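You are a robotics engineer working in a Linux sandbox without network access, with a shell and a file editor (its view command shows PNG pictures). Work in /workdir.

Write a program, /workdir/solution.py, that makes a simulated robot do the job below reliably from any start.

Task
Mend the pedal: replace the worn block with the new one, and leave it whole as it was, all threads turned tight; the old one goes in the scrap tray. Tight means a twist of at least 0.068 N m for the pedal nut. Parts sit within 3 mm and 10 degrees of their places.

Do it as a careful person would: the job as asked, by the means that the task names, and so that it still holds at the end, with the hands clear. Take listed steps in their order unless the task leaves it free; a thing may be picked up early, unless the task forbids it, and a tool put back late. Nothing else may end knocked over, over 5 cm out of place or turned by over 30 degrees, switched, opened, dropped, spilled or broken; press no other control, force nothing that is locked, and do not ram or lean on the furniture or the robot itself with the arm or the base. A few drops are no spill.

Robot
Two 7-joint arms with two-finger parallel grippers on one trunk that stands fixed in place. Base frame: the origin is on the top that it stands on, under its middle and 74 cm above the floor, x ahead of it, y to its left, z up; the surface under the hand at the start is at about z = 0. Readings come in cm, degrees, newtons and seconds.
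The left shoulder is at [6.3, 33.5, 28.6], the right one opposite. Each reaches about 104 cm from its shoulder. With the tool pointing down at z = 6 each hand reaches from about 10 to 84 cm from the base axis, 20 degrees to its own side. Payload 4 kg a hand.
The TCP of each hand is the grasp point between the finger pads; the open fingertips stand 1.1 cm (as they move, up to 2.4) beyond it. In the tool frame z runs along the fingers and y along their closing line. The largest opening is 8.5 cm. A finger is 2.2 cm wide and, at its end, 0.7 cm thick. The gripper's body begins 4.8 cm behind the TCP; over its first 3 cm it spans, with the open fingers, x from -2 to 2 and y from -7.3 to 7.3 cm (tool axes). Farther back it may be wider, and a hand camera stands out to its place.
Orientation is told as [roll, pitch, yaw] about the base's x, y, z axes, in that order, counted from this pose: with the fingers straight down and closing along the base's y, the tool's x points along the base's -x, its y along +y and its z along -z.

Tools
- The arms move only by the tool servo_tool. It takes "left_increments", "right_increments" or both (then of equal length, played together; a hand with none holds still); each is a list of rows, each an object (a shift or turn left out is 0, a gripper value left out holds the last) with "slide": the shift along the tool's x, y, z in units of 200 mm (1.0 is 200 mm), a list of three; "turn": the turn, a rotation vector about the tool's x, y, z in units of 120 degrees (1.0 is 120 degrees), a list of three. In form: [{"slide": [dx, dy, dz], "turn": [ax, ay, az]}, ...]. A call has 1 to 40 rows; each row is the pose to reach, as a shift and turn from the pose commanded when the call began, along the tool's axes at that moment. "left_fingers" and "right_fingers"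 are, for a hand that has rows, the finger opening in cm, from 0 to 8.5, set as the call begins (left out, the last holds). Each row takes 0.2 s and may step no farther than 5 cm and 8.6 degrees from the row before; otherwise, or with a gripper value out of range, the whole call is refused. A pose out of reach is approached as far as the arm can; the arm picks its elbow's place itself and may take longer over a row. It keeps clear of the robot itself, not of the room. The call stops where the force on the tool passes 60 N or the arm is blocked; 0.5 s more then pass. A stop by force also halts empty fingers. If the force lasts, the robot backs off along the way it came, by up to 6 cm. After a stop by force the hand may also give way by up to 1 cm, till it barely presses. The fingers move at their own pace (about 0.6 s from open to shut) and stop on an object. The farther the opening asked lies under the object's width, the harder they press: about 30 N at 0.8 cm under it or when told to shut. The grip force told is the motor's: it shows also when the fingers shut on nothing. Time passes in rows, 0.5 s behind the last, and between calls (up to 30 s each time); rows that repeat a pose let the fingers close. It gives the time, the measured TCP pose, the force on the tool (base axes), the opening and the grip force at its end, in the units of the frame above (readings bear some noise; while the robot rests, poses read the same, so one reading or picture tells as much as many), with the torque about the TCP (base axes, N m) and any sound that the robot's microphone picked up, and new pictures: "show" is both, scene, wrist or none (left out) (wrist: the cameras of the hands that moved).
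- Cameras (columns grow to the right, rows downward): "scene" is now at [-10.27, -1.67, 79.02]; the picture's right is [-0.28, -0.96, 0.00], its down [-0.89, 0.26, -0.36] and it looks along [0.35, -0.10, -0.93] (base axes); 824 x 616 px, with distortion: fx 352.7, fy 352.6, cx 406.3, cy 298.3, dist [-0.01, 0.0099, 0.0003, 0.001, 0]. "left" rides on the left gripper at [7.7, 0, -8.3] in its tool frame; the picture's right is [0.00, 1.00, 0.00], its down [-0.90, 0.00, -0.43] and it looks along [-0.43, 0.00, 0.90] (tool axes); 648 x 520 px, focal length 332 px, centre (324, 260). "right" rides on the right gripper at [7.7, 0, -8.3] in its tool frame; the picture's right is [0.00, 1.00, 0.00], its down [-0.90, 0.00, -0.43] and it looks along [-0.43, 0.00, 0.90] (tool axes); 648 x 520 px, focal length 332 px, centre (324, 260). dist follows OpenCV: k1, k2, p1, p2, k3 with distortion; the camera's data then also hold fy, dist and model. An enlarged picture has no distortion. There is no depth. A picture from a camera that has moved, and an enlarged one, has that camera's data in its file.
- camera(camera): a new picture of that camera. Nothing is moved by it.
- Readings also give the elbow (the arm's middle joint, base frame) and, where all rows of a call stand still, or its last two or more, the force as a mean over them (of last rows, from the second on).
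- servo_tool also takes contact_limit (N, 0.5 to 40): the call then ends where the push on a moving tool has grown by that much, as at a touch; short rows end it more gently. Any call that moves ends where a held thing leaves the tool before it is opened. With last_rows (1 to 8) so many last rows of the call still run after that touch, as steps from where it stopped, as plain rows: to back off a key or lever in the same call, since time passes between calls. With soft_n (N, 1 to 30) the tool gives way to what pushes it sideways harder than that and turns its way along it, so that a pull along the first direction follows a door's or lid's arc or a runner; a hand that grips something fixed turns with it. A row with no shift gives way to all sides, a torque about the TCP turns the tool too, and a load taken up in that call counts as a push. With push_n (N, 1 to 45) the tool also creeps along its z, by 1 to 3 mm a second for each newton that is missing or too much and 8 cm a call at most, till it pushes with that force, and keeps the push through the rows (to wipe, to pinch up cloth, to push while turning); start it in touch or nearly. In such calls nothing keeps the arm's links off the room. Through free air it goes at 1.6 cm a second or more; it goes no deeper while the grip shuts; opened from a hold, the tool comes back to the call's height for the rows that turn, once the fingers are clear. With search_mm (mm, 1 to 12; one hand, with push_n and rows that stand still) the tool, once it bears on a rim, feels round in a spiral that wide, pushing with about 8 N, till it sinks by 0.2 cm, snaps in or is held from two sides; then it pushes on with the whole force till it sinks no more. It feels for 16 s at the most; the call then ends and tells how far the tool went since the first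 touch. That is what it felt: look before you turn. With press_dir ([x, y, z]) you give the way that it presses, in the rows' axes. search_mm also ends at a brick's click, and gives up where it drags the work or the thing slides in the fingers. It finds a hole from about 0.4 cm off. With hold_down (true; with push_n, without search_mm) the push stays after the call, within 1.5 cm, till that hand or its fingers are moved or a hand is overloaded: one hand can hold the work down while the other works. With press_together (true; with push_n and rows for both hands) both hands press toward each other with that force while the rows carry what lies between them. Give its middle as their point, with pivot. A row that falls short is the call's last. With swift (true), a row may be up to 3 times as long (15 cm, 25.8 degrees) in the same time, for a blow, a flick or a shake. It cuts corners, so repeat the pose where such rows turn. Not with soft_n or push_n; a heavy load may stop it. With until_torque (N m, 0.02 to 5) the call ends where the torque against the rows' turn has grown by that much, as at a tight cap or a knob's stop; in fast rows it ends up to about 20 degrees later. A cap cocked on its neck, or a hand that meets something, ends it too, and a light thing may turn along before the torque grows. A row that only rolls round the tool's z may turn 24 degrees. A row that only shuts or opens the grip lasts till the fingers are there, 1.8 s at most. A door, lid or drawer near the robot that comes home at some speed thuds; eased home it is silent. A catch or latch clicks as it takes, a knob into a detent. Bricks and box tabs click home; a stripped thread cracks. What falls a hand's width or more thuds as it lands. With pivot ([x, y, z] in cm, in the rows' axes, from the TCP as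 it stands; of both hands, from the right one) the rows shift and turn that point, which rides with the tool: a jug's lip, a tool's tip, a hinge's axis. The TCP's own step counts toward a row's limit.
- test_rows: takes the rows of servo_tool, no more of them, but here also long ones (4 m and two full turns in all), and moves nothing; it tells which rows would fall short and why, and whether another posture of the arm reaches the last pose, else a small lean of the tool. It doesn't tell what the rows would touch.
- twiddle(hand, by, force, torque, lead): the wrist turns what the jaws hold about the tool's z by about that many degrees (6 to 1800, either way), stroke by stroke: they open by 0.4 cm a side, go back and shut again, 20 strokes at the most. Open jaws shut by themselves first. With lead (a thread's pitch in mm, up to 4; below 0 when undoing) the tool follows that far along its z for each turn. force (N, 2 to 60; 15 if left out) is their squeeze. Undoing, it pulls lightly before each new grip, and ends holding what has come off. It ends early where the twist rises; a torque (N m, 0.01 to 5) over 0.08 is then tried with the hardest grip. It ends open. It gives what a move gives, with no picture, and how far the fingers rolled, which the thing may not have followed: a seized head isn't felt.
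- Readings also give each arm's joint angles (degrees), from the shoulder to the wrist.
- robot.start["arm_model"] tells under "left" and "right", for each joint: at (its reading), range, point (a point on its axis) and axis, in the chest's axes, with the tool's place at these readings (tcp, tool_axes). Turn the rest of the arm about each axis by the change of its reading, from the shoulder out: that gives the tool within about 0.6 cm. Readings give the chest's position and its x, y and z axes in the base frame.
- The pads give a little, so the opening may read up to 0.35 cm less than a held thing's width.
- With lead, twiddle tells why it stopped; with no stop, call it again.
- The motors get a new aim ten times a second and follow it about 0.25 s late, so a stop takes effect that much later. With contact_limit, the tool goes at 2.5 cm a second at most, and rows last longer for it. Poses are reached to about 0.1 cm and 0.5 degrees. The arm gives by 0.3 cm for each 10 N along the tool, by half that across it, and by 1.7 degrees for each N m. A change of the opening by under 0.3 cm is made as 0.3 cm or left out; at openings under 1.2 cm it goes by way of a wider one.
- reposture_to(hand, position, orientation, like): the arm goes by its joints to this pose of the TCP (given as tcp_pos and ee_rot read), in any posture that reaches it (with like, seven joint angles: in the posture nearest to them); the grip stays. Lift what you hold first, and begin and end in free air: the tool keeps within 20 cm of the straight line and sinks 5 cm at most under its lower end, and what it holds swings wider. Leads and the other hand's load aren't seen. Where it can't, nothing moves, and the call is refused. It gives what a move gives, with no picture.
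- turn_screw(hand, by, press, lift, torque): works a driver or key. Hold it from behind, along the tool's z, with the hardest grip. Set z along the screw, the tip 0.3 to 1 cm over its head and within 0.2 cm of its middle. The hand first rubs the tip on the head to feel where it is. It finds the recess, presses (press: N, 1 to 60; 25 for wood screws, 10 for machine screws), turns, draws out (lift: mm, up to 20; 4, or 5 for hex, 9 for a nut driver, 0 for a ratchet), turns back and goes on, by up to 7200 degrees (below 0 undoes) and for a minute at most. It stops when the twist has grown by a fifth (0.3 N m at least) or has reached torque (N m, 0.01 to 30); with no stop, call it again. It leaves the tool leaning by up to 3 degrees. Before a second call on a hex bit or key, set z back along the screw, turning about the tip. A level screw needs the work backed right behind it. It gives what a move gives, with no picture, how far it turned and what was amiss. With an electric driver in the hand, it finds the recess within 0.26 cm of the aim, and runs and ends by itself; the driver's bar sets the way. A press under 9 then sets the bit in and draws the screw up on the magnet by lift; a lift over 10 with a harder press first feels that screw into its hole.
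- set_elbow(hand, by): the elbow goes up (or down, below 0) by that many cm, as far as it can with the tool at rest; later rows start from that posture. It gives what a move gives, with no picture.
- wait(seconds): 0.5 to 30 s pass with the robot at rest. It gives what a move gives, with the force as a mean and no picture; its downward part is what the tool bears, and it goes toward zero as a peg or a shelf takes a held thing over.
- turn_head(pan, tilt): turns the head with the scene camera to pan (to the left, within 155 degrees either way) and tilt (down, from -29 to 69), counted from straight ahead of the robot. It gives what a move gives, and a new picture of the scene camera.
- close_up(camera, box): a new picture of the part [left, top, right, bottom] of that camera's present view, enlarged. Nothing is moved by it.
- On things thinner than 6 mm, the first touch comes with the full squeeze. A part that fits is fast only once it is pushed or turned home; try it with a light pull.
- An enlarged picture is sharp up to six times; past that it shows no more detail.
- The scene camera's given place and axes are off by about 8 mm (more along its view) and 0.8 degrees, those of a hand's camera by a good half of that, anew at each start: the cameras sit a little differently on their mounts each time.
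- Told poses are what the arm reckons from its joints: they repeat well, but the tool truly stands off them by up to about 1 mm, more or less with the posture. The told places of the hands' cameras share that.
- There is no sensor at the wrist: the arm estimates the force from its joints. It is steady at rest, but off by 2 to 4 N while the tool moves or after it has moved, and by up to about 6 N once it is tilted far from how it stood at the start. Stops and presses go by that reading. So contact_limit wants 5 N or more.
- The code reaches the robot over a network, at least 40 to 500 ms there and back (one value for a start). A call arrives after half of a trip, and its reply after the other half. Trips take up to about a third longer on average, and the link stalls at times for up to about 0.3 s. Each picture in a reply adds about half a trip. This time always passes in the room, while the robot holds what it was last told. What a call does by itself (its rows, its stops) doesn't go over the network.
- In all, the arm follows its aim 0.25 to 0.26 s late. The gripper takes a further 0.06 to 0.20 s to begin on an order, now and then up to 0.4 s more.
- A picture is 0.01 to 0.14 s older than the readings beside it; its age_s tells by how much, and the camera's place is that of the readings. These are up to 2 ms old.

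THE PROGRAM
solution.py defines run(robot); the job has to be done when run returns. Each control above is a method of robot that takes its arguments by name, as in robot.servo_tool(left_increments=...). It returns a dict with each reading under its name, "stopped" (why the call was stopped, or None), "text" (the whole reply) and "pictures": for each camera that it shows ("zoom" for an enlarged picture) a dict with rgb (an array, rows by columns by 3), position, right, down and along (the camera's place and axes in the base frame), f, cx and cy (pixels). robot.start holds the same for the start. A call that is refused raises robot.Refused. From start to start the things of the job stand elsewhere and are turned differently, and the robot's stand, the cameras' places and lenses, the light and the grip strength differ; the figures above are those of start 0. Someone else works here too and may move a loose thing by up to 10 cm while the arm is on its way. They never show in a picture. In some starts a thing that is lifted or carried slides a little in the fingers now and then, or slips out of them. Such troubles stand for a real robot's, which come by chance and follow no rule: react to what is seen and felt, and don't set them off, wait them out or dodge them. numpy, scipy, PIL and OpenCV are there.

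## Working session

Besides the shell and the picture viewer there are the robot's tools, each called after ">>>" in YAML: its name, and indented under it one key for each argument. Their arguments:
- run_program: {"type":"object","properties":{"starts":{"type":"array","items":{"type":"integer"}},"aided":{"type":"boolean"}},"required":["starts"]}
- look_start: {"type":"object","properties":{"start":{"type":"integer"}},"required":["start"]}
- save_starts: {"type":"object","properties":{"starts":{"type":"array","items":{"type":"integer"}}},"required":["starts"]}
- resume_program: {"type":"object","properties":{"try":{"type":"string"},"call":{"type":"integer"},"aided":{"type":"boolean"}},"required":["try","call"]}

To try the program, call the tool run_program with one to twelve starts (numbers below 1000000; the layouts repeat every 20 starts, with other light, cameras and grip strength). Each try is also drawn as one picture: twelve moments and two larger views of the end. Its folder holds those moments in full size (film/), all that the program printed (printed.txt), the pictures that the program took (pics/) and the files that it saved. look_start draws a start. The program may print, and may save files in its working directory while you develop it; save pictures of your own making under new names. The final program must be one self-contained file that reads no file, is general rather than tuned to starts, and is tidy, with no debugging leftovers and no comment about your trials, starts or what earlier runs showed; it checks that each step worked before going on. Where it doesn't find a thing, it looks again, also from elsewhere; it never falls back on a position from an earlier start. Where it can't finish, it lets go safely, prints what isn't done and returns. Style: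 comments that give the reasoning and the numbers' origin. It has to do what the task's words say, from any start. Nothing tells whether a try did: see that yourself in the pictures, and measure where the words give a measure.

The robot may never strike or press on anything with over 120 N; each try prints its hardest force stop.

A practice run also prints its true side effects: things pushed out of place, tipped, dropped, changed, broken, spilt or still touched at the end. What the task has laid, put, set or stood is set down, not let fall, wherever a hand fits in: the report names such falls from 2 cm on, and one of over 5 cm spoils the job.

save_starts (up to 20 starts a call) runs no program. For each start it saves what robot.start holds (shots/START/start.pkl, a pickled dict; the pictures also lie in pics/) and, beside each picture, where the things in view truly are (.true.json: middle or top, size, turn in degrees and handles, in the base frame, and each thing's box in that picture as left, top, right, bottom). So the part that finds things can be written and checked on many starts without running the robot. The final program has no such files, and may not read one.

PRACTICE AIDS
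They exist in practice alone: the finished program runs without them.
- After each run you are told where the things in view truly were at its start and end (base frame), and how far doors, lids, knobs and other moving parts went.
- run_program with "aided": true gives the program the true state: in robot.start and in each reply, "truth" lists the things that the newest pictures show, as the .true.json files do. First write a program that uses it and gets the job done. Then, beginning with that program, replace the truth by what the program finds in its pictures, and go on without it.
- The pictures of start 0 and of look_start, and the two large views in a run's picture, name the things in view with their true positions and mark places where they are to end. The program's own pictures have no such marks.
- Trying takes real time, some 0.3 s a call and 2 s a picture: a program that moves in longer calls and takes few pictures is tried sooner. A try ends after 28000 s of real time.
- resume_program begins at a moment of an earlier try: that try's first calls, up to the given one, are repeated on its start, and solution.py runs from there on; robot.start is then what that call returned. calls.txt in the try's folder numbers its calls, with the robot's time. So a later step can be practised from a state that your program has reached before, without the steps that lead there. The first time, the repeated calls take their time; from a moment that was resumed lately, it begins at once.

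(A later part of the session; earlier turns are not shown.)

View /workdir/v/m.png

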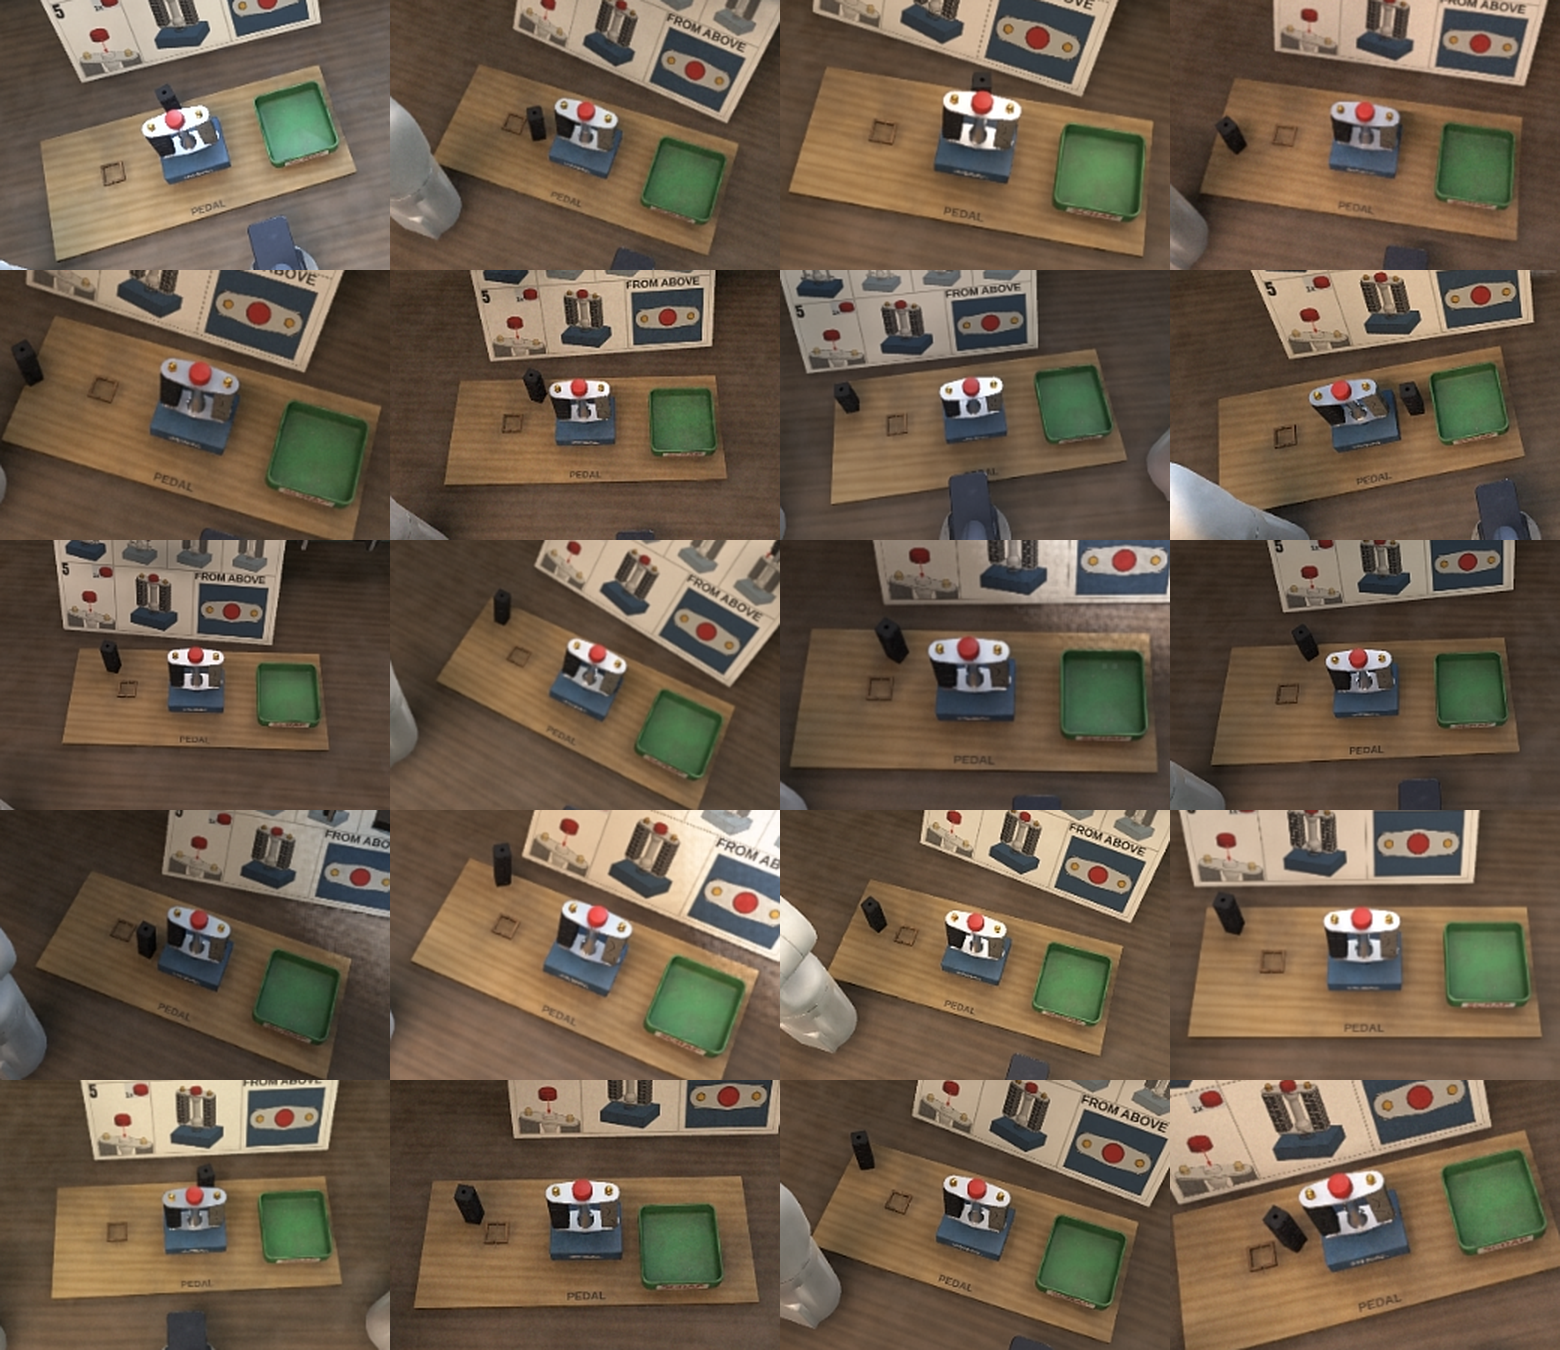

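```bash
cd /workdir && cat > lib0.py <<'EOF'
import numpy as np, cv2
from scipy.spatial.transform import Rotation as Rot
R0=np.diag([-1.,1.,-1.])
def rpy2R(rpy): return Rot.from_euler('xyz',rpy,degrees=True).as_matrix()@R0
def R2rpy(R): return Rot.from_matrix(R@R0.T).as_euler('xyz',degrees=True)
class Arm:
    def __init__(s,robot,hand):
        s.r=robot;s.h=hand;s.sync(robot.start)
    def sync(s,rep):
        s.rep=rep
        s.p=np.array(rep[s.h+'_tcp_pos'],float);s.R=rpy2R(rep[s.h+'_ee_rot'])
    def meas(s):
        return np.array(s.rep[s.h+'_tcp_pos'],float),rpy2R(s.rep[s.h+'_ee_rot'])
    def go(s,p=None,R=None,step=4.,astep=8.,fingers=None,hold=0,**kw):
        p=s.p if p is None else np.array(p,float); R=s.R if R is None else R
        rv=Rot.from_matrix(s.R.T@R).as_rotvec(degrees=True); d=s.R.T@(p-s.p)
        n=int(max(1,np.ceil(np.linalg.norm(d)/step),np.ceil(np.linalg.norm(rv)/astep)))
        rows=[{'slide':list(d*(i+1)/n/20),'turn':list(rv*(i+1)/n/120)} for i in range(n)]
        rows+=[rows[-1]]*hold
        a={s.h+'_increments':rows}
        if fingers is not None: a[s.h+'_fingers']=fingers
        rep=s.r.servo_tool(**a,**kw)
        s.rep=rep
        if rep['stopped']: s.sync(rep)
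        else: s.p,s.R=p,R
        return rep
    def tell(s,tag=''):
        r=s.rep;h=s.h
        print(tag,'t',r['clock'],'p',r[h+'_tcp_pos'],'cmd',np.round(s.p,2),'rot',r[h+'_ee_rot'],'F',r[h+'_wrist_force'],'T',r[h+'_ft_torque'],'w',r[h+'_gripper_width'],r[h+'_gripper_force'],'j',r[h+'_joint angles'],r['stopped'])
EOF
cat lib0.py > solution.py; cat >> solution.py <<'EOF'
def run(robot):
    T={t['name']:t for t in robot.start['truth']} if isinstance(robot.start['truth'],list) else None
    print(robot.start['truth'])
    r=robot.close_up(camera='scene',box=[180,75,430,262])
    print(r.keys(), r['text'])
    r=robot.close_up(camera='scene',box=[230,230,430,380])
    A=Arm(robot,'right')
    c=np.array([23.5,8.0,14.])
    r=A.go([30,0,40],rpy2R([0,-40,0]),show='wrist'); print(r['text'])
    r=A.go(c+[0,0,6],rpy2R([0,0,0]),show='wrist'); A.tell()
    robot.close_up(camera='right',box=[194,60,454,260])
    r=A.go(c+[0,0,6],rpy2R([0,0,90]),show='both'); A.tell()
    r=A.go(c+[0,-6,3],rpy2R([0,0,90]),show='both'); A.tell()
    r=A.go(c+[0,0,6],rpy2R([0,0,0]),show='wrist'); A.tell()
    r=A.go(c+[-4,0,4],rpy2R([0,-20,0]),show='both'); A.tell()
EOF
```

```text
(no output)
```

>>> run_program:
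  starts: [0]
  aided: true

```text
start 0: the program ran to its end; ended at 15 s after 9 calls; force stops 0; side effects: none; picture: runs/003_start0/film.png
truly, at the start (base frame, cm): rubber block middle [23.5, 11.3, 9.4], turned -90.0 degrees; new block middle [31.2, 9.4, 4.7], turned -78.0 degrees; end plate middle [23.5, 8.0, 13.3], turned -90.0 degrees; pedal nut middle [23.5, 11.3, 14.0], turned -90.0 degrees; pedal nut middle [23.5, 4.7, 14.0], turned -90.0 degrees; pedal cap middle [23.5, 8.0, 14.2], turned -90.0 degrees; worn block middle [23.5, 4.7, 9.4], turned -90.0 degrees; ped scrap top [23.0, -8.5, 1.3], turned -90.0 degrees; pedal leaflet middle [51.1, 2.3, 13.3], turned -91.0 degrees; scrap tray middle [23.0, -8.5, 2.3], turned -90.0 degrees; pedal body middle [23.5, 8.0, 7.5], turned -90.0 degrees
truly, at the end (base frame, cm): rubber block middle [23.5, 11.3, 9.4], turned -90.0 degrees; new block middle [31.2, 9.4, 4.7], turned -78.0 degrees; end plate middle [23.5, 8.0, 13.3], turned -90.0 degrees; pedal nut middle [23.5, 11.3, 14.0], turned -90.0 degrees; pedal nut middle [23.5, 4.7, 14.0], turned -90.0 degrees; pedal cap middle [23.5, 8.0, 14.2], turned -90.0 degrees; worn block middle [23.5, 4.7, 9.4], turned -90.0 degrees; ped scrap top [23.0, -8.5, 1.3], turned -90.0 degrees; pedal body middle [23.5, 8.0, 7.5], turned -90.0 degrees; pedal board middle [23.0, 8.0, 0.8], turned -90.0 degrees; scrap tray middle [23.0, -8.5, 2.3], turned -90.0 degrees; pedal leaflet middle [51.1, 2.3, 13.3], turned -91.0 degrees
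, 'size': [2.6, 2.6, 1.4], 'yaw': -90.0, 'tilt': 0, 'foot_top_z': [13.5, 14.9]}, {'name': 'worn block', 'centre': [23.5, 4.7, 9.4], 'size': [2.4, 2.4, 7.6], 'yaw': -90.0, 'tilt': 0, 'foot_top_z': [5.6, 13.2]}, {'name': 'ped scrap', 'top': [23.0, -8.5, 1.3], 'size': [10.4, 11.4], 'yaw': -90.0}, {'name': 'pedal leaflet', 'centre': [51.1, 2.3, 13.3], 'size': [42.0, 19.3, 26.5], 'yaw': -91.0, 'tilt': 0, 'foot_top_z': [0.0, 26.5]}, {'name': 'scrap tray', 'centre': [23.0, -8.5, 2.3], 'size': [11.0, 12.0, 2.8], 'yaw': -90.0, 'tilt': 0, 'foot_top_z': [0.9, 3.7]}, {'name': 'pedal body', 'centre': [23.5, 8.0, 7.5], 'size': [10.0, 8.0, 13.2], 'yaw': -90.0, 'tilt': 0, 'foot_top_z': [0.9, 14.2]}]
dict_keys(['stopped', 'text', '3.26 times; it has an f, cx and cy of its own', 'truth', 'pictures']) 3.26 times; it has an f, cx and cy of its own
clock: 2.4
left_tcp_pos: [49.15, 38.94, 36.98]
left_ee_rot: [0.0, 0.0, 0.0]
left_wrist_force: [0.1, 0.0, 0.0]
left_ft_torque: [0.03, 0.04, 0.0]
left_gripper_width: 8.52
left_gripper_force: 0.2
left_joint angles: [28.5, 21.6, 56.2, 76.3, -17.8, 91.2, -154.7]
left_elbow: [20.5, 26.1, 67.5]
right_tcp_pos: [29.97, 0.03, 40.02]
right_ee_rot: [0.2, -39.9, -0.2]
right_wrist_force: [-1.1, -1.3, 1.0]
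right_ft_torque: [0.3, -0.07, 0.1]
right_gripper_width: 8.52
right_gripper_force: 0.0
right_joint angles: [61.1, 4.5, -23.4, 98.3, 42.8, 77.1, 85.7]
right_elbow: [8.0, -30.58, 70.5]
right joints allow a turn about the tool's z of: [260.0, -90.0]
chest position: [-0.0, 0.01, 28.57]
chest axes: [[1.0, 0.0, 0.0], [0.0, 1.0, 0.0], [0.0, 0.0, 1.0]]
head pan, tilt: [-16.3, 68.8]
 t 4.4 p [23.44, 8.06, 19.99] cmd [23.5  8.  20. ] rot [-0.1, 0.1, -0.2] F [-1.2, -0.6, 1.4] T [0.23, -0.16, 0.06] w 8.52 0.0 j [51.5, 26.6, -22.2, 95.1, 11.2, 60.6, 102.6] None
 t 8.0 p [23.55, 7.96, 20.01] cmd [23.5  8.  20. ] rot [0.0, -0.1, 89.9] F [0.2, 0.1, 0.9] T [-0.01, 0.01, 0.09] w 8.52 0.1 j [32.7, 34.9, -53.9, 94.7, 30.4, 66.0, 175.5] None
 t 9.3 p [23.48, 1.98, 17.0] cmd [23.5  2.  17. ] rot [-0.1, -0.3, 89.9] F [-0.1, -0.5, 0.5] T [0.12, -0.02, 0.14] w 8.52 0.1 j [20.0, 37.2, -66.2, 107.7, 39.0, 61.5, 167.8] None
 t 12.8 p [23.48, 8.01, 19.99] cmd [23.5  8.  20. ] rot [0.0, 0.0, -0.2] F [0.4, 0.0, 1.4] T [-0.01, -0.03, 0.04] w 8.52 0.1 j [39.4, 30.7, -41.6, 94.8, 22.4, 63.0, 92.5] None
 t 14.2 p [19.56, 8.01, 17.98] cmd [19.5  8.  18. ] rot [0.0, -19.8, -0.3] F [-1.3, 0.4, 1.0] T [-0.02, -0.05, 0.09] w 8.52 0.1 j [62.4, 27.7, -32.7, 104.8, 40.8, 59.6, 63.8] None
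```

```bash
cd /workdir && ls -R runs/003_start0; cat runs/003_start0/calls.txt
```

```text
runs/003_start0:
calls.txt
film
film.png
pics
printed.txt
solution.py

runs/003_start0/film:
00_0s.png
01_0s.png
02_8s.png
03_8s.png
04_8s.png
05_9s.png
06_9s.png
07_14s.png
08_14s.png
09_14s.png
10_15s.png
11_15s.png

runs/003_start0/pics:
000_left.json
000_left.png
000_right.json
000_right.png
000_scene.json
000_scene.png
001_zoom.json
001_zoom.png
002_zoom.json
002_zoom.png
003_right.json
003_right.png
004_right.json
004_right.png
005_zoom.json
005_zoom.png
006_right.json
006_right.png
006_scene.json
006_scene.png
007_right.json
007_right.png
007_scene.json
007_scene.png
008_right.json
008_right.png
009_right.json
009_right.png
009_scene.json
009_scene.png
1 0.2 s close_up
2 0.5 s close_up
3 2.4 s servo_tool
4 4.4 s servo_tool
5 4.7 s close_up
6 8.0 s servo_tool
7 9.3 s servo_tool
8 12.8 s servo_tool
9 14.2 s servo_tool
```

View /workdir/runs/003_start0/film.png

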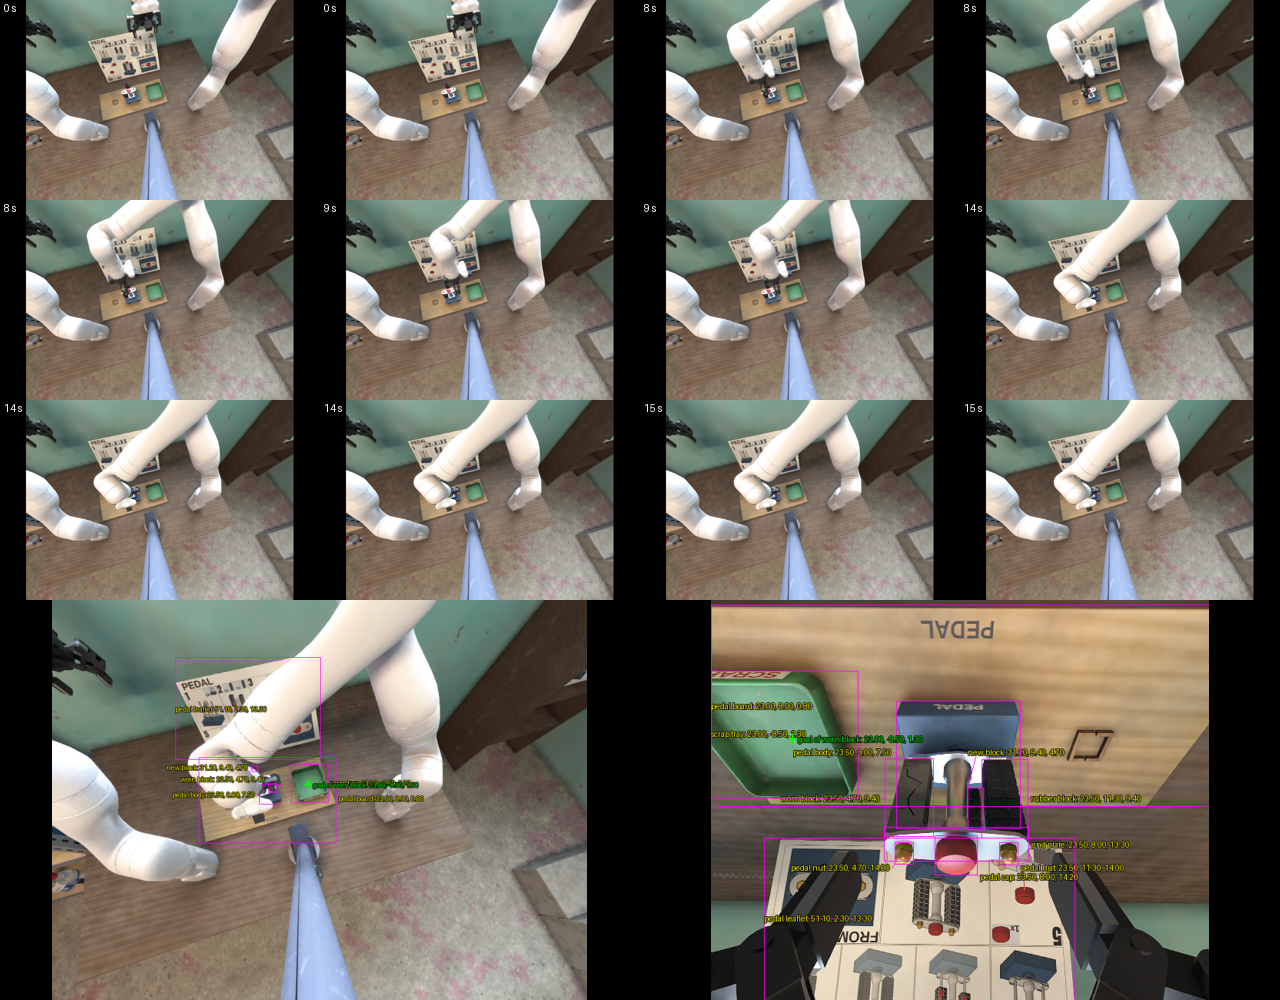

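View /workdir/runs/003_start0/pics/001_zoom.png

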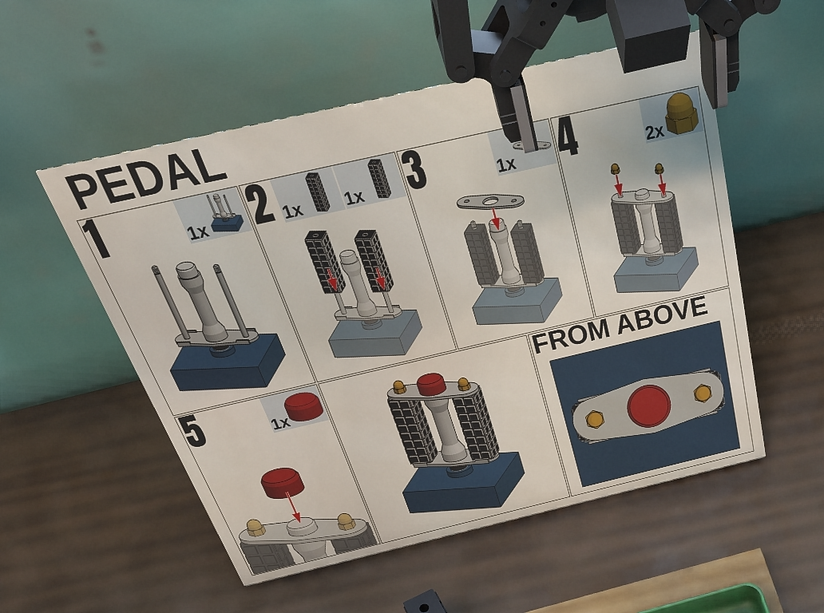

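View /workdir/runs/003_start0/pics/002_zoom.png

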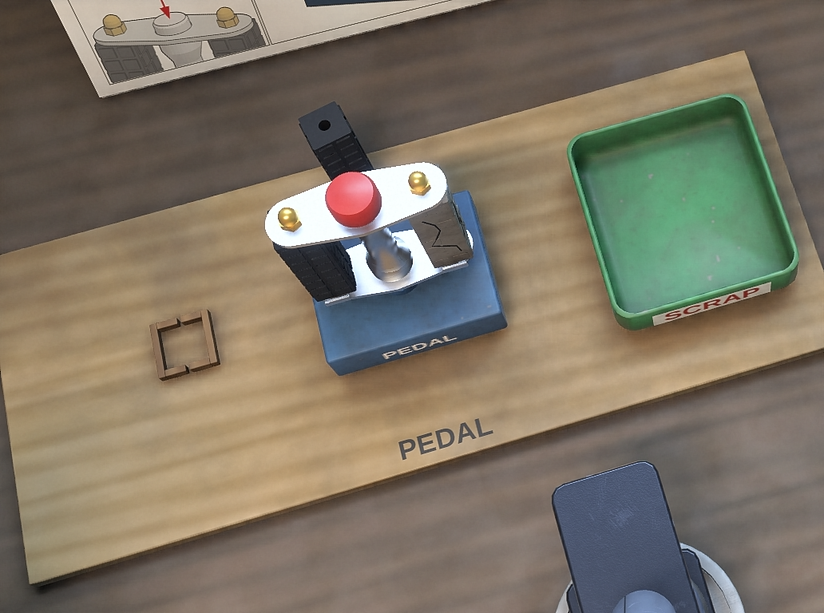

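View /workdir/runs/003_start0/pics/004_right.png

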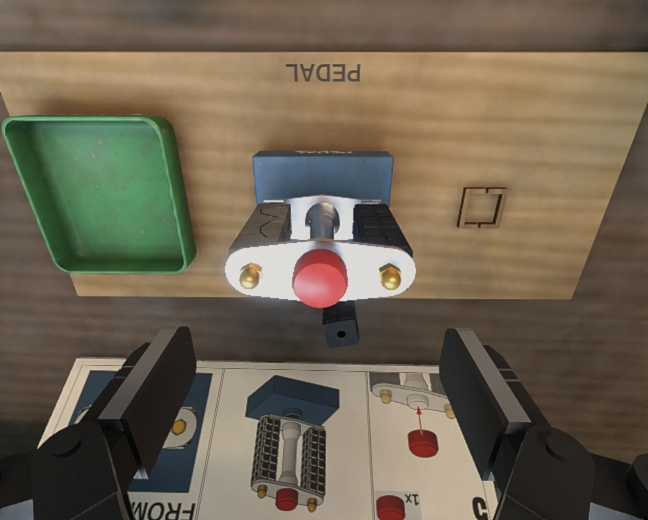

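View /workdir/runs/003_start0/pics/005_zoom.png

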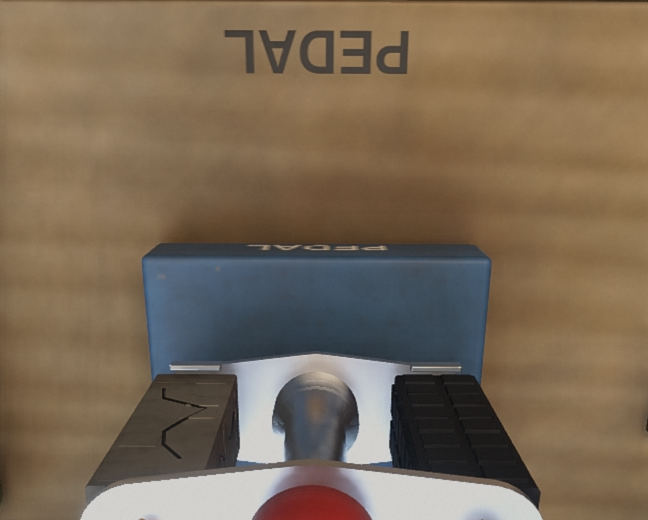

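View /workdir/runs/003_start0/pics/007_right.png

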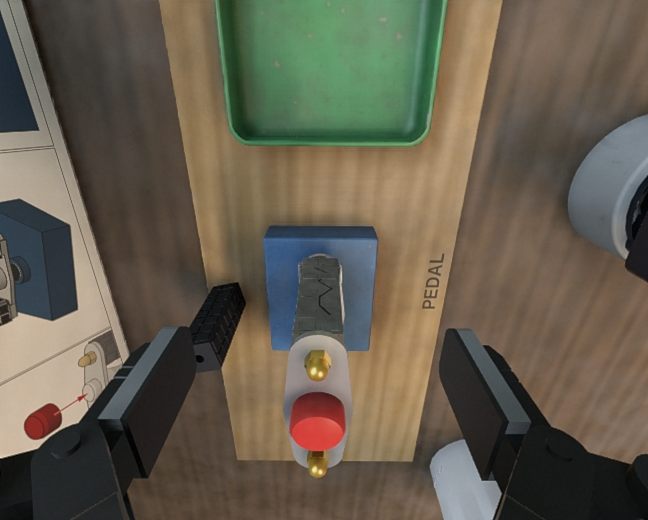

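```bash
cd /workdir && cat lib0.py > solution.py; cat >> solution.py <<'EOF'
def zoomat(robot,A,P,k=4):
    pic=robot.camera(camera=A.h)['pictures'][A.h]
    d=np.array(P)-pic['position']
    u=pic['cx']+pic['f']*d@pic['right']/(d@pic['along']); v=pic['cy']+pic['f']*d@pic['down']/(d@pic['along'])
    w,h=324/k,260/k
    u=np.clip(u,w,648-w);v=np.clip(v,h,520-h)
    return robot.close_up(camera=A.h,box=[int(u-w),int(v-h),int(u+w),int(v+h)])
def run(robot):
    A=Arm(robot,'right')
    c=np.array([23.5,8.0,13.5])
    Rm=rpy2R([0,0,-90])
    A.go([17,0,25],Rm,fingers=0);A.tell()
    A.go([17,0,4.5]);A.tell()
    r=A.go([17,0,2.5],step=0.1,contact_limit=5,show='wrist');A.tell(); print(r['text'])
    r=robot.wait(seconds=0.5);print(r['text'])
    A.go([17,0,25]);A.tell()
    A.go(c+[0,0,8],fingers=4.5);A.tell()
    A.go(c+[0,0,2.7],show='wrist');A.tell()
    zoomat(robot,A,c,3)
    r=A.go(fingers=1.8,hold=3,show='wrist');A.tell()
    for k in range(8):
        r=A.go(A.p+[0,0,0.2],hold=2);A.tell()
    print(r['text'])
    zoomat(robot,A,c,3)
EOF
```

```text
(no output)
```

>>> run_program:
  starts: [0]
  aided: true

```text
start 0: the program ran to its end; ended at 29 s after 20 calls; force stops 0; side effects: ped cap is still touched; picture: runs/004_start0/film.png
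truly, at the start (base frame, cm): rubber block middle [23.5, 11.3, 9.4], turned -90.0 degrees; new block middle [31.2, 9.4, 4.7], turned -78.0 degrees; end plate middle [23.5, 8.0, 13.3], turned -90.0 degrees; pedal nut middle [23.5, 11.3, 14.0], turned -90.0 degrees; pedal nut middle [23.5, 4.7, 14.0], turned -90.0 degrees; pedal cap middle [23.5, 8.0, 14.2], turned -90.0 degrees; worn block middle [23.5, 4.7, 9.4], turned -90.0 degrees; ped scrap top [23.0, -8.5, 1.3], turned -90.0 degrees; pedal leaflet middle [51.1, 2.3, 13.3], turned -91.0 degrees; scrap tray middle [23.0, -8.5, 2.3], turned -90.0 degrees; pedal body middle [23.5, 8.0, 7.5], turned -90.0 degrees
truly, at the end (base frame, cm): rubber block middle [23.5, 11.3, 9.4], turned -90.0 degrees; new block middle [31.2, 9.4, 4.7], turned -78.0 degrees; end plate middle [23.5, 8.0, 13.3], turned -90.0 degrees; pedal nut middle [23.5, 11.3, 14.0], turned -90.0 degrees; pedal nut middle [23.5, 4.7, 14.0], turned -90.0 degrees; pedal cap middle [23.5, 8.0, 15.8], turned -90.0 degrees; worn block middle [23.5, 4.7, 9.4], turned -90.0 degrees; ped scrap top [23.0, -8.5, 1.3], turned -90.0 degrees; pedal body middle [23.5, 8.0, 7.5], turned -90.0 degrees; pedal board middle [23.0, 8.0, 0.8], turned -90.0 degrees; scrap tray middle [23.0, -8.5, 2.3], turned -90.0 degrees; pedal leaflet middle [51.1, 2.3, 13.3], turned -91.0 degrees
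.0 j [60.5, 27.9, -8.9, 99.0, 5.0, 53.6, 18.8] None
 t 17.5 p [23.51, 7.96, 16.24] cmd [23.5  8.  16.2] rot [-0.1, 0.0, -89.8] F [-0.9, -0.7, 0.7] T [0.13, -0.15, 0.08] w 2.6 23.7 j [60.4, 27.9, -8.9, 99.0, 5.0, 53.5, 18.9] None
 t 18.9 p [23.5, 7.96, 16.24] cmd [23.5  8.  16.4] rot [-0.1, 0.0, -89.8] F [-0.6, 0.2, -5.0] T [0.17, -0.17, 0.07] w 2.6 24.0 j [60.4, 27.8, -8.9, 99.0, 5.0, 53.5, 18.8] None
 t 20.2 p [23.51, 7.96, 16.66] cmd [23.5  8.  16.6] rot [-0.1, 0.0, -89.9] F [-0.5, -0.5, 0.9] T [0.06, -0.02, 0.09] w 2.6 23.4 j [60.4, 27.5, -9.0, 98.7, 4.9, 54.2, 18.9] None
 t 21.5 p [23.51, 7.95, 16.82] cmd [23.5  8.  16.8] rot [-0.1, 0.0, -89.8] F [-0.3, -0.1, 0.3] T [0.08, 0.06, 0.1] w 2.6 23.3 j [60.4, 27.4, -9.0, 98.5, 4.9, 54.5, 18.9] None
 t 22.9 p [23.5, 7.97, 17.03] cmd [23.5  8.  17. ] rot [-0.1, 0.0, -89.8] F [-0.5, 0.1, -0.5] T [-0.06, -0.01, -0.06] w 2.6 24.3 j [60.3, 27.2, -9.0, 98.4, 4.9, 54.8, 18.9] None
 t 24.2 p [23.5, 7.97, 17.21] cmd [23.5  8.  17.2] rot [-0.1, 0.0, -89.8] F [-0.9, 0.1, -0.3] T [0.03, -0.07, -0.05] w 2.6 23.6 j [60.3, 27.1, -9.1, 98.2, 4.9, 55.1, 19.0] None
 t 25.5 p [23.5, 7.95, 17.38] cmd [23.5  8.  17.4] rot [-0.1, 0.0, -89.9] F [-1.5, -0.6, 0.5] T [0.03, -0.18, -0.05] w 2.6 23.9 j [60.3, 26.9, -9.1, 98.1, 4.8, 55.4, 19.0] None
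 t 26.8 p [23.5, 7.94, 17.59] cmd [23.5  8.  17.6] rot [-0.1, 0.0, -89.8] F [-1.0, -0.1, 0.4] T [-0.08, -0.14, -0.08] w 2.6 23.1 j [60.3, 26.8, -9.1, 97.9, 4.8, 55.8, 19.0] None
 t 28.1 p [23.49, 7.94, 17.77] cmd [23.5  8.  17.8] rot [-0.1, 0.0, -89.8] F [-1.7, 0.4, 0.0] T [-0.04, -0.15, -0.06] w 2.6 23.8 j [60.2, 26.6, -9.2, 97.7, 4.8, 56.1, 19.0] None
clock: 28.1
left_tcp_pos: [49.14, 38.94, 36.98]
left_ee_rot: [0.0, 0.0, 0.0]
left_wrist_force: [0.0, -0.1, 0.0]
left_mean force: [0.02, -0.03, -0.03]
left_ft_torque: [0.03, 0.05, 0.03]
left_gripper_width: 8.52
left_gripper_force: 0.1
left_joint angles: [28.5, 21.6, 56.2, 76.4, -17.8, 91.1, -154.7]
left_elbow: [20.42, 26.1, 67.5]
right_tcp_pos: [23.49, 7.94, 17.77]
right_ee_rot: [-0.1, 0.0, -89.8]
right_wrist_force: [-1.7, 0.4, 0.0]
right_mean force: [-1.58, 0.35, 0.14]
right_ft_torque: [-0.04, -0.15, -0.06]
right_gripper_width: 2.6
right_gripper_force: 23.8
right_joint angles: [60.2, 26.6, -9.2, 97.7, 4.8, 56.1, 19.0]
right_elbow: [15.8, -17.0, 66.17]
right joints allow a turn about the tool's z of: [240.0, -210.0]
chest position: [-0.0, 0.01, 28.57]
chest axes: [[1.0, 0.0, 0.0], [0.0, 1.0, 0.0], [0.0, 0.0, 1.0]]
head pan, tilt: [-16.3, 68.8]
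```

```bash
cd /workdir && head -60 runs/004_start0/printed.txt | grep -v left_; ls runs/004_start0/pics | grep png; cat > mont.py <<'EOF'
import sys
from PIL import Image, ImageDraw
def mont(files,out='v/m.png',cols=3,w=520):
    ims=[]
    for f in files:
        im=Image.open(f).convert('RGB'); im=im.resize((w,int(im.height*w/im.width)),Image.LANCZOS)
        ImageDraw.Draw(im).text((3,3),'/'.join(f.split('/')[-3:]).replace('pics/',''),fill=(255,255,0)); ims.append(im)
    h=max(i.height for i in ims); rows=-(-len(ims)//cols)
    W=Image.new('RGB',(w*min(cols,len(ims)),h*rows))
    for i,im in enumerate(ims): W.paste(im,((i%cols)*w,(i//cols)*h))
    W.save(out)
if __name__=='__main__':
    mont(sys.argv[3:],cols=int(sys.argv[1]),w=int(sys.argv[2]))
EOF
python3 mont.py 3 520 $(ls runs/004_start0/pics/*.png | tail -n +4)
```

```text
 t 3.2 p [16.91, -0.02, 25.02] cmd [17.  0. 25.] rot [0.1, 0.0, -89.9] F [-0.3, -1.0, 1.5] T [0.26, 0.0, 0.12] w 0.0 24.4 j [61.2, 9.6, -12.1, 107.3, 2.4, 63.2, 15.9] None
 t 5.2 p [16.99, -0.0, 4.51] cmd [17.   0.   4.5] rot [-0.2, 0.0, -89.9] F [-1.0, -0.6, 1.7] T [0.09, -0.15, 0.13] w 0.0 24.6 j [66.2, 32.3, -6.7, 124.3, 8.6, 23.9, 10.3] None
 t 9.1 p [16.98, 0.04, 3.28] cmd [16.98  0.04  3.28] rot [-0.1, 0.0, -89.9] F [-0.3, 0.5, 0.9] T [-0.08, 0.02, 0.07] w 0.0 24.0 j [66.8, 34.2, -6.1, 124.7, 9.0, 21.6, 9.8] stopped in row 16 (right hand): the force on the tool changed by as much as was asked; the commanded pose now lies on the row's line, as far along as the tool got
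clock: 9.1
right_tcp_pos: [16.98, 0.04, 3.28]
right_ee_rot: [-0.1, 0.0, -89.9]
right_wrist_force: [-0.3, 0.5, 0.9]
right_ft_torque: [-0.08, 0.02, 0.07]
right_gripper_width: 0.0
right_gripper_force: 24.0
right_joint angles: [66.8, 34.2, -6.1, 124.7, 9.0, 21.6, 9.8]
right_elbow: [15.79, -11.6, 63.39]
right joints allow a turn about the tool's z of: [240.0, -230.0]
chest position: [-0.0, 0.01, 28.57]
chest axes: [[1.0, 0.0, 0.0], [0.0, 1.0, 0.0], [0.0, 0.0, 1.0]]
head pan, tilt: [-16.3, 68.8]
stopped in row 16 (right hand): the force on the tool changed by as much as was asked; the commanded pose now lies on the row's line, as far along as the tool got
clock: 10.4
right_tcp_pos: [16.98, 0.06, 3.28]
right_ee_rot: [-0.1, 0.0, -89.9]
right_wrist_force: [-0.2, 0.5, 0.7]
right_mean force: [-0.23, 0.51, 0.7]
right_ft_torque: [-0.07, 0.02, 0.07]
right_gripper_width: 0.0
right_gripper_force: 24.1
right_joint angles: [66.8, 34.2, -6.1, 124.7, 9.0, 21.6, 9.8]
right_elbow: [15.8, -11.51, 63.38]
chest position: [-0.0, 0.01, 28.57]
chest axes: [[1.0, 0.0, 0.0], [0.0, 1.0, 0.0], [0.0, 0.0, 1.0]]
head pan, tilt: [-16.3, 68.8]
 t 12.5 p [16.97, -0.1, 25.0] cmd [17.  0. 25.] rot [-0.1, 0.1, -89.9] F [-0.4, -0.2, 0.6] T [0.08, 0.01, 0.13] w 0.0 24.1 j [60.2, 9.6, -12.8, 107.4, 2.2, 63.2, 16.2] None
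 t 13.9 p [23.58, 8.0, 21.49] cmd [23.5  8.  21.5] rot [-0.2, -0.1, -89.9] F [-0.5, -0.4, 0.7] T [0.12, -0.23, 0.08] w 4.48 0.1 j [60.2, 24.1, -9.0, 94.0, 4.0, 62.4, 19.8] None
 t 15.0 p [23.5, 8.0, 16.24] cmd [23.5  8.  16.2] rot [-0.1, 0.0, -89.8] F [-1.0, -0.6, 0.7] T [0.1, -0.17, 0.07] w 4.48 0.0 j [60.5, 27.9, -8.9, 99.0, 5.0, 53.6, 18.8] None
 t 17.5 p [23.51, 7.96, 16.24] cmd [23.5  8.  16.2] rot [-0.1, 0.0, -89.8] F [-0.9, -0.7, 0.7] T [0.13, -0.15, 0.08] w 2.6 23.7 j [60.4, 27.9, -8.9, 99.0, 5.0, 53.5, 18.9] None
 t 18.9 p [23.5, 7.96, 16.24] cmd [23.5  8.  16.4] rot [-0.1, 0.0, -89.8] F [-0.6, 0.2, -5.0] T [0.17, -0.17, 0.07] w 2.6 24.0 j [60.4, 27.8, -8.9, 99.0, 5.0, 53.5, 18.8] None
 t 20.2 p [23.51, 7.96, 16.66] cmd [23.5  8.  16.6] rot [-0.1, 0.0, -89.9] F [-0.5, -0.5, 0.9] T [0.06, -0.02, 0.09] w 2.6 23.4 j [60.4, 27.5, -9.0, 98.7, 4.9, 54.2, 18.9] None
 t 21.5 p [23.51, 7.95, 16.82] cmd [23.5  8.  16.8] rot [-0.1, 0.0, -89.8] F [-0.3, -0.1, 0.3] T [0.08, 0.06, 0.1] w 2.6 23.3 j [60.4, 27.4, -9.0, 98.5, 4.9, 54.5, 18.9] None
 t 22.9 p [23.5, 7.97, 17.03] cmd [23.5  8.  17. ] rot [-0.1, 0.0, -89.8] F [-0.5, 0.1, -0.5] T [-0.06, -0.01, -0.06] w 2.6 24.3 j [60.3, 27.2, -9.0, 98.4, 4.9, 54.8, 18.9] None
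 t 24.2 p [23.5, 7.97, 17.21] cmd [23.5  8.  17.2] rot [-0.1, 0.0, -89.8] F [-0.9, 0.1, -0.3] T [0.03, -0.07, -0.05] w 2.6 23.6 j [60.3, 27.1, -9.1, 98.2, 4.9, 55.1, 19.0] None
 t 25.5 p [23.5, 7.95, 17.38] cmd [23.5  8.  17.4] rot [-0.1, 0.0, -89.9] F [-1.5, -0.6, 0.5] T [0.03, -0.18, -0.05] w 2.6 23.9 j [60.3, 26.9, -9.1, 98.1, 4.8, 55.4, 19.0] None
 t 26.8 p [23.5, 7.94, 17.59] cmd [23.5  8.  17.6] rot [-0.1, 0.0, -89.8] F [-1.0, -0.1, 0.4] T [-0.08, -0.14, -0.08] w 2.6 23.1 j [60.3, 26.8, -9.1, 97.9, 4.8, 55.8, 19.0] None
 t 28.1 p [23.49, 7.94, 17.77] cmd [23.5  8.  17.8] rot [-0.1, 0.0, -89.8] F [-1.7, 0.4, 0.0] T [-0.04, -0.15, -0.06] w 2.6 23.8 j [60.2, 26.6, -9.2, 97.7, 4.8, 56.1, 19.0] None
clock: 28.1
000_left.png
000_right.png
000_scene.png
004_right.png
009_right.png
010_right.png
011_zoom.png
013_right.png
024_right.png
025_zoom.png
```

View /workdir/v/m.png

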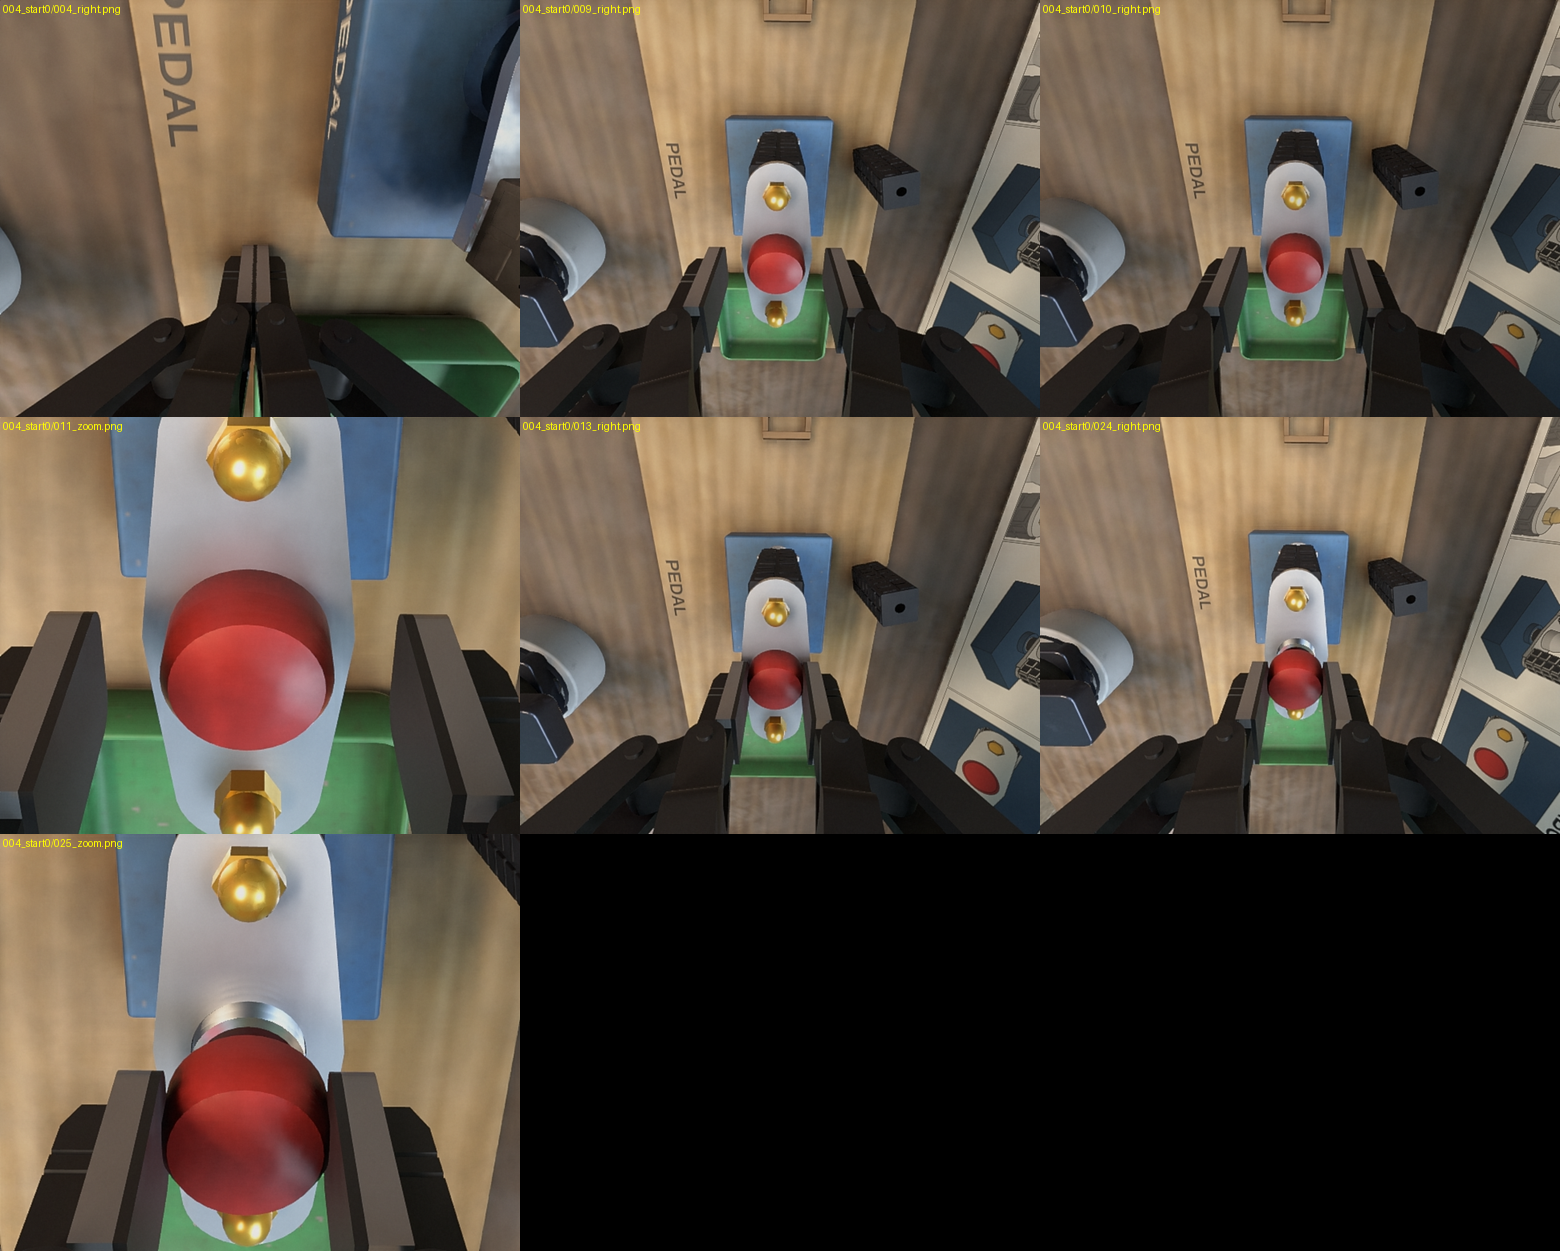

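```bash
cd /workdir && cat >> lib0.py <<'EOF'
def zoomat(robot,A,P,k=4):
    pic=robot.camera(camera=A.h)['pictures'][A.h]
    d=np.array(P)-pic['position']
    u=pic['cx']+pic['f']*d@pic['right']/(d@pic['along']); v=pic['cy']+pic['f']*d@pic['down']/(d@pic['along'])
    w,h=324/k,260/k
    u=np.clip(u,w,648-w);v=np.clip(v,h,520-h)
    return robot.close_up(camera=A.h,box=[int(u-w),int(v-h),int(u+w),int(v+h)])
def extra(r):
    return [l for l in r['text'].split('\n') if not l.startswith(('left_','right_','chest','head','clock'))]
EOF
cat lib0.py > solution.py; cat >> solution.py <<'EOF'
def run(robot):
    A=Arm(robot,'right')
    c=np.array([23.5,8.0,13.5])
    Rm=rpy2R([0,0,-90])
    A.go([23.5,8,21],Rm)
    A.go([16.5,17,21],Rm)
    A.go([16.5,17,4.2]);A.tell()
    r=A.go([16.5,17,3.2],step=0.1,contact_limit=5);A.tell()
    r=A.go(fingers=4,hold=2);A.tell()
    A.go([16.5,17,21],show='wrist')
    n=c+[0,-3.3,0]
    A.go(n+[0,0,7],fingers=2.0)
    zoomat(robot,A,c,4)
    A.go(n+[0,0,2.5]);A.tell()
    zoomat(robot,A,n,5)
    for k in range(3):
        r=robot.twiddle(hand='right',by=-720,lead=-0.8,force=20);A.sync(r);A.tell();print(extra(r))
        zoomat(robot,A,n,5)
        if r['right_gripper_force']>5: break
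EOF
```

```text
(no output)
```

>>> resume_program:
  try: "runs/004_start0"
  call: 20
  aided: true

```text
start 0: the program ran to its end; ended at 235 s after 21 calls; force stops 0; side effects: none; picture: runs/005_start0/film.png
truly, at the start (base frame, cm): rubber block middle [23.5, 11.3, 9.4], turned -90.0 degrees; new block middle [31.2, 9.4, 4.7], turned -78.0 degrees; end plate middle [23.5, 8.0, 13.3], turned -90.0 degrees; pedal nut middle [23.5, 11.3, 14.0], turned -90.0 degrees; pedal nut middle [23.5, 4.7, 14.0], turned -90.0 degrees; pedal cap middle [23.5, 8.0, 14.2], turned -90.0 degrees; worn block middle [23.5, 4.7, 9.4], turned -90.0 degrees; ped scrap top [23.0, -8.5, 1.3], turned -90.0 degrees; pedal leaflet middle [51.1, 2.3, 13.3], turned -91.0 degrees; scrap tray middle [23.0, -8.5, 2.3], turned -90.0 degrees; pedal body middle [23.5, 8.0, 7.5], turned -90.0 degrees
truly, at the end (base frame, cm): rubber block middle [23.5, 11.3, 9.4], turned -90.0 degrees; new block middle [31.2, 9.4, 4.7], turned -78.0 degrees; end plate middle [23.5, 8.0, 13.3], turned -90.0 degrees; pedal nut middle [23.5, 11.3, 14.0], turned -90.0 degrees; pedal nut middle [23.5, 4.7, 14.6], turned -119.0 degrees; pedal cap middle [16.6, 17.1, 1.6], turned -91.0 degrees; worn block middle [23.5, 4.7, 9.4], turned -90.0 degrees; ped scrap top [23.0, -8.5, 1.3], turned -90.0 degrees; pedal body middle [23.5, 8.0, 7.5], turned -90.0 degrees; pedal board middle [23.0, 8.0, 0.8], turned -90.0 degrees; scrap tray middle [23.0, -8.5, 2.3], turned -90.0 degrees; pedal leaflet middle [51.1, 2.3, 13.3], turned -91.0 degrees
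 t 32.8 p [16.56, 17.11, 4.26] cmd [16.5 17.   4.2] rot [0.2, -0.1, -90.4] F [0.4, 0.5, 1.8] T [-0.04, -0.01, 0.12] w 2.6 23.5 j [73.4, 45.6, -7.6, 91.7, 8.3, 43.2, 4.8] None
 t 35.6 p [16.6, 17.06, 3.59] cmd [16.6  17.06  3.59] rot [0.2, -0.1, -90.4] F [0.1, 0.5, 2.0] T [-0.07, -0.06, 0.18] w 2.6 23.5 j [73.4, 46.3, -7.6, 91.9, 8.4, 42.5, 4.8] stopped in row 10 (right hand): the force on the tool changed by as much as was asked; the commanded pose now lies on the row's line, as far along as the tool got
 t 37.1 p [16.6, 17.07, 3.58] cmd [16.6  17.06  3.59] rot [0.2, -0.1, -90.4] F [0.1, 0.7, 1.3] T [-0.06, -0.05, 0.18] w 4.0 0.0 j [73.4, 46.3, -7.6, 91.9, 8.4, 42.5, 4.8] None
 t 42.2 p [23.48, 4.63, 15.97] cmd [23.5  4.7 16. ] rot [0.1, -0.2, -90.3] F [-1.5, -0.2, 0.3] T [0.04, -0.18, 0.12] w 2.0 0.1 j [57.4, 24.9, -10.5, 104.9, 5.9, 50.9, 18.9] None
 t 100.5 p [23.5, 4.69, 16.17] cmd [23.5   4.69 16.17] rot [-0.3, -0.6, 89.9] F [-0.7, 1.1, 0.4] T [-0.15, -0.13, 0.11] w 1.84 0.0 j [22.6, 43.5, -70.0, 104.2, 45.6, 65.6, 161.6] None
['fingers rolled: -720.0', 'strokes: 5']
 t 167.4 p [23.5, 4.66, 16.39] cmd [23.5   4.66 16.39] rot [-0.3, -0.3, 89.8] F [-0.4, -0.4, 0.3] T [0.17, -0.04, 0.03] w 1.84 0.1 j [21.9, 45.0, -72.4, 103.9, 47.1, 67.6, 160.1] None
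['fingers rolled: -720.0', 'strokes: 5']
 t 234.6 p [23.47, 4.58, 16.61] cmd [23.47  4.58 16.61] rot [0.0, -0.5, 89.5] F [-1.5, 0.9, 0.8] T [-0.18, -0.23, 0.03] w 1.84 0.1 j [21.4, 44.9, -72.8, 103.8, 46.7, 67.7, 160.2] None
['fingers rolled: -720.0', 'strokes: 5']
```

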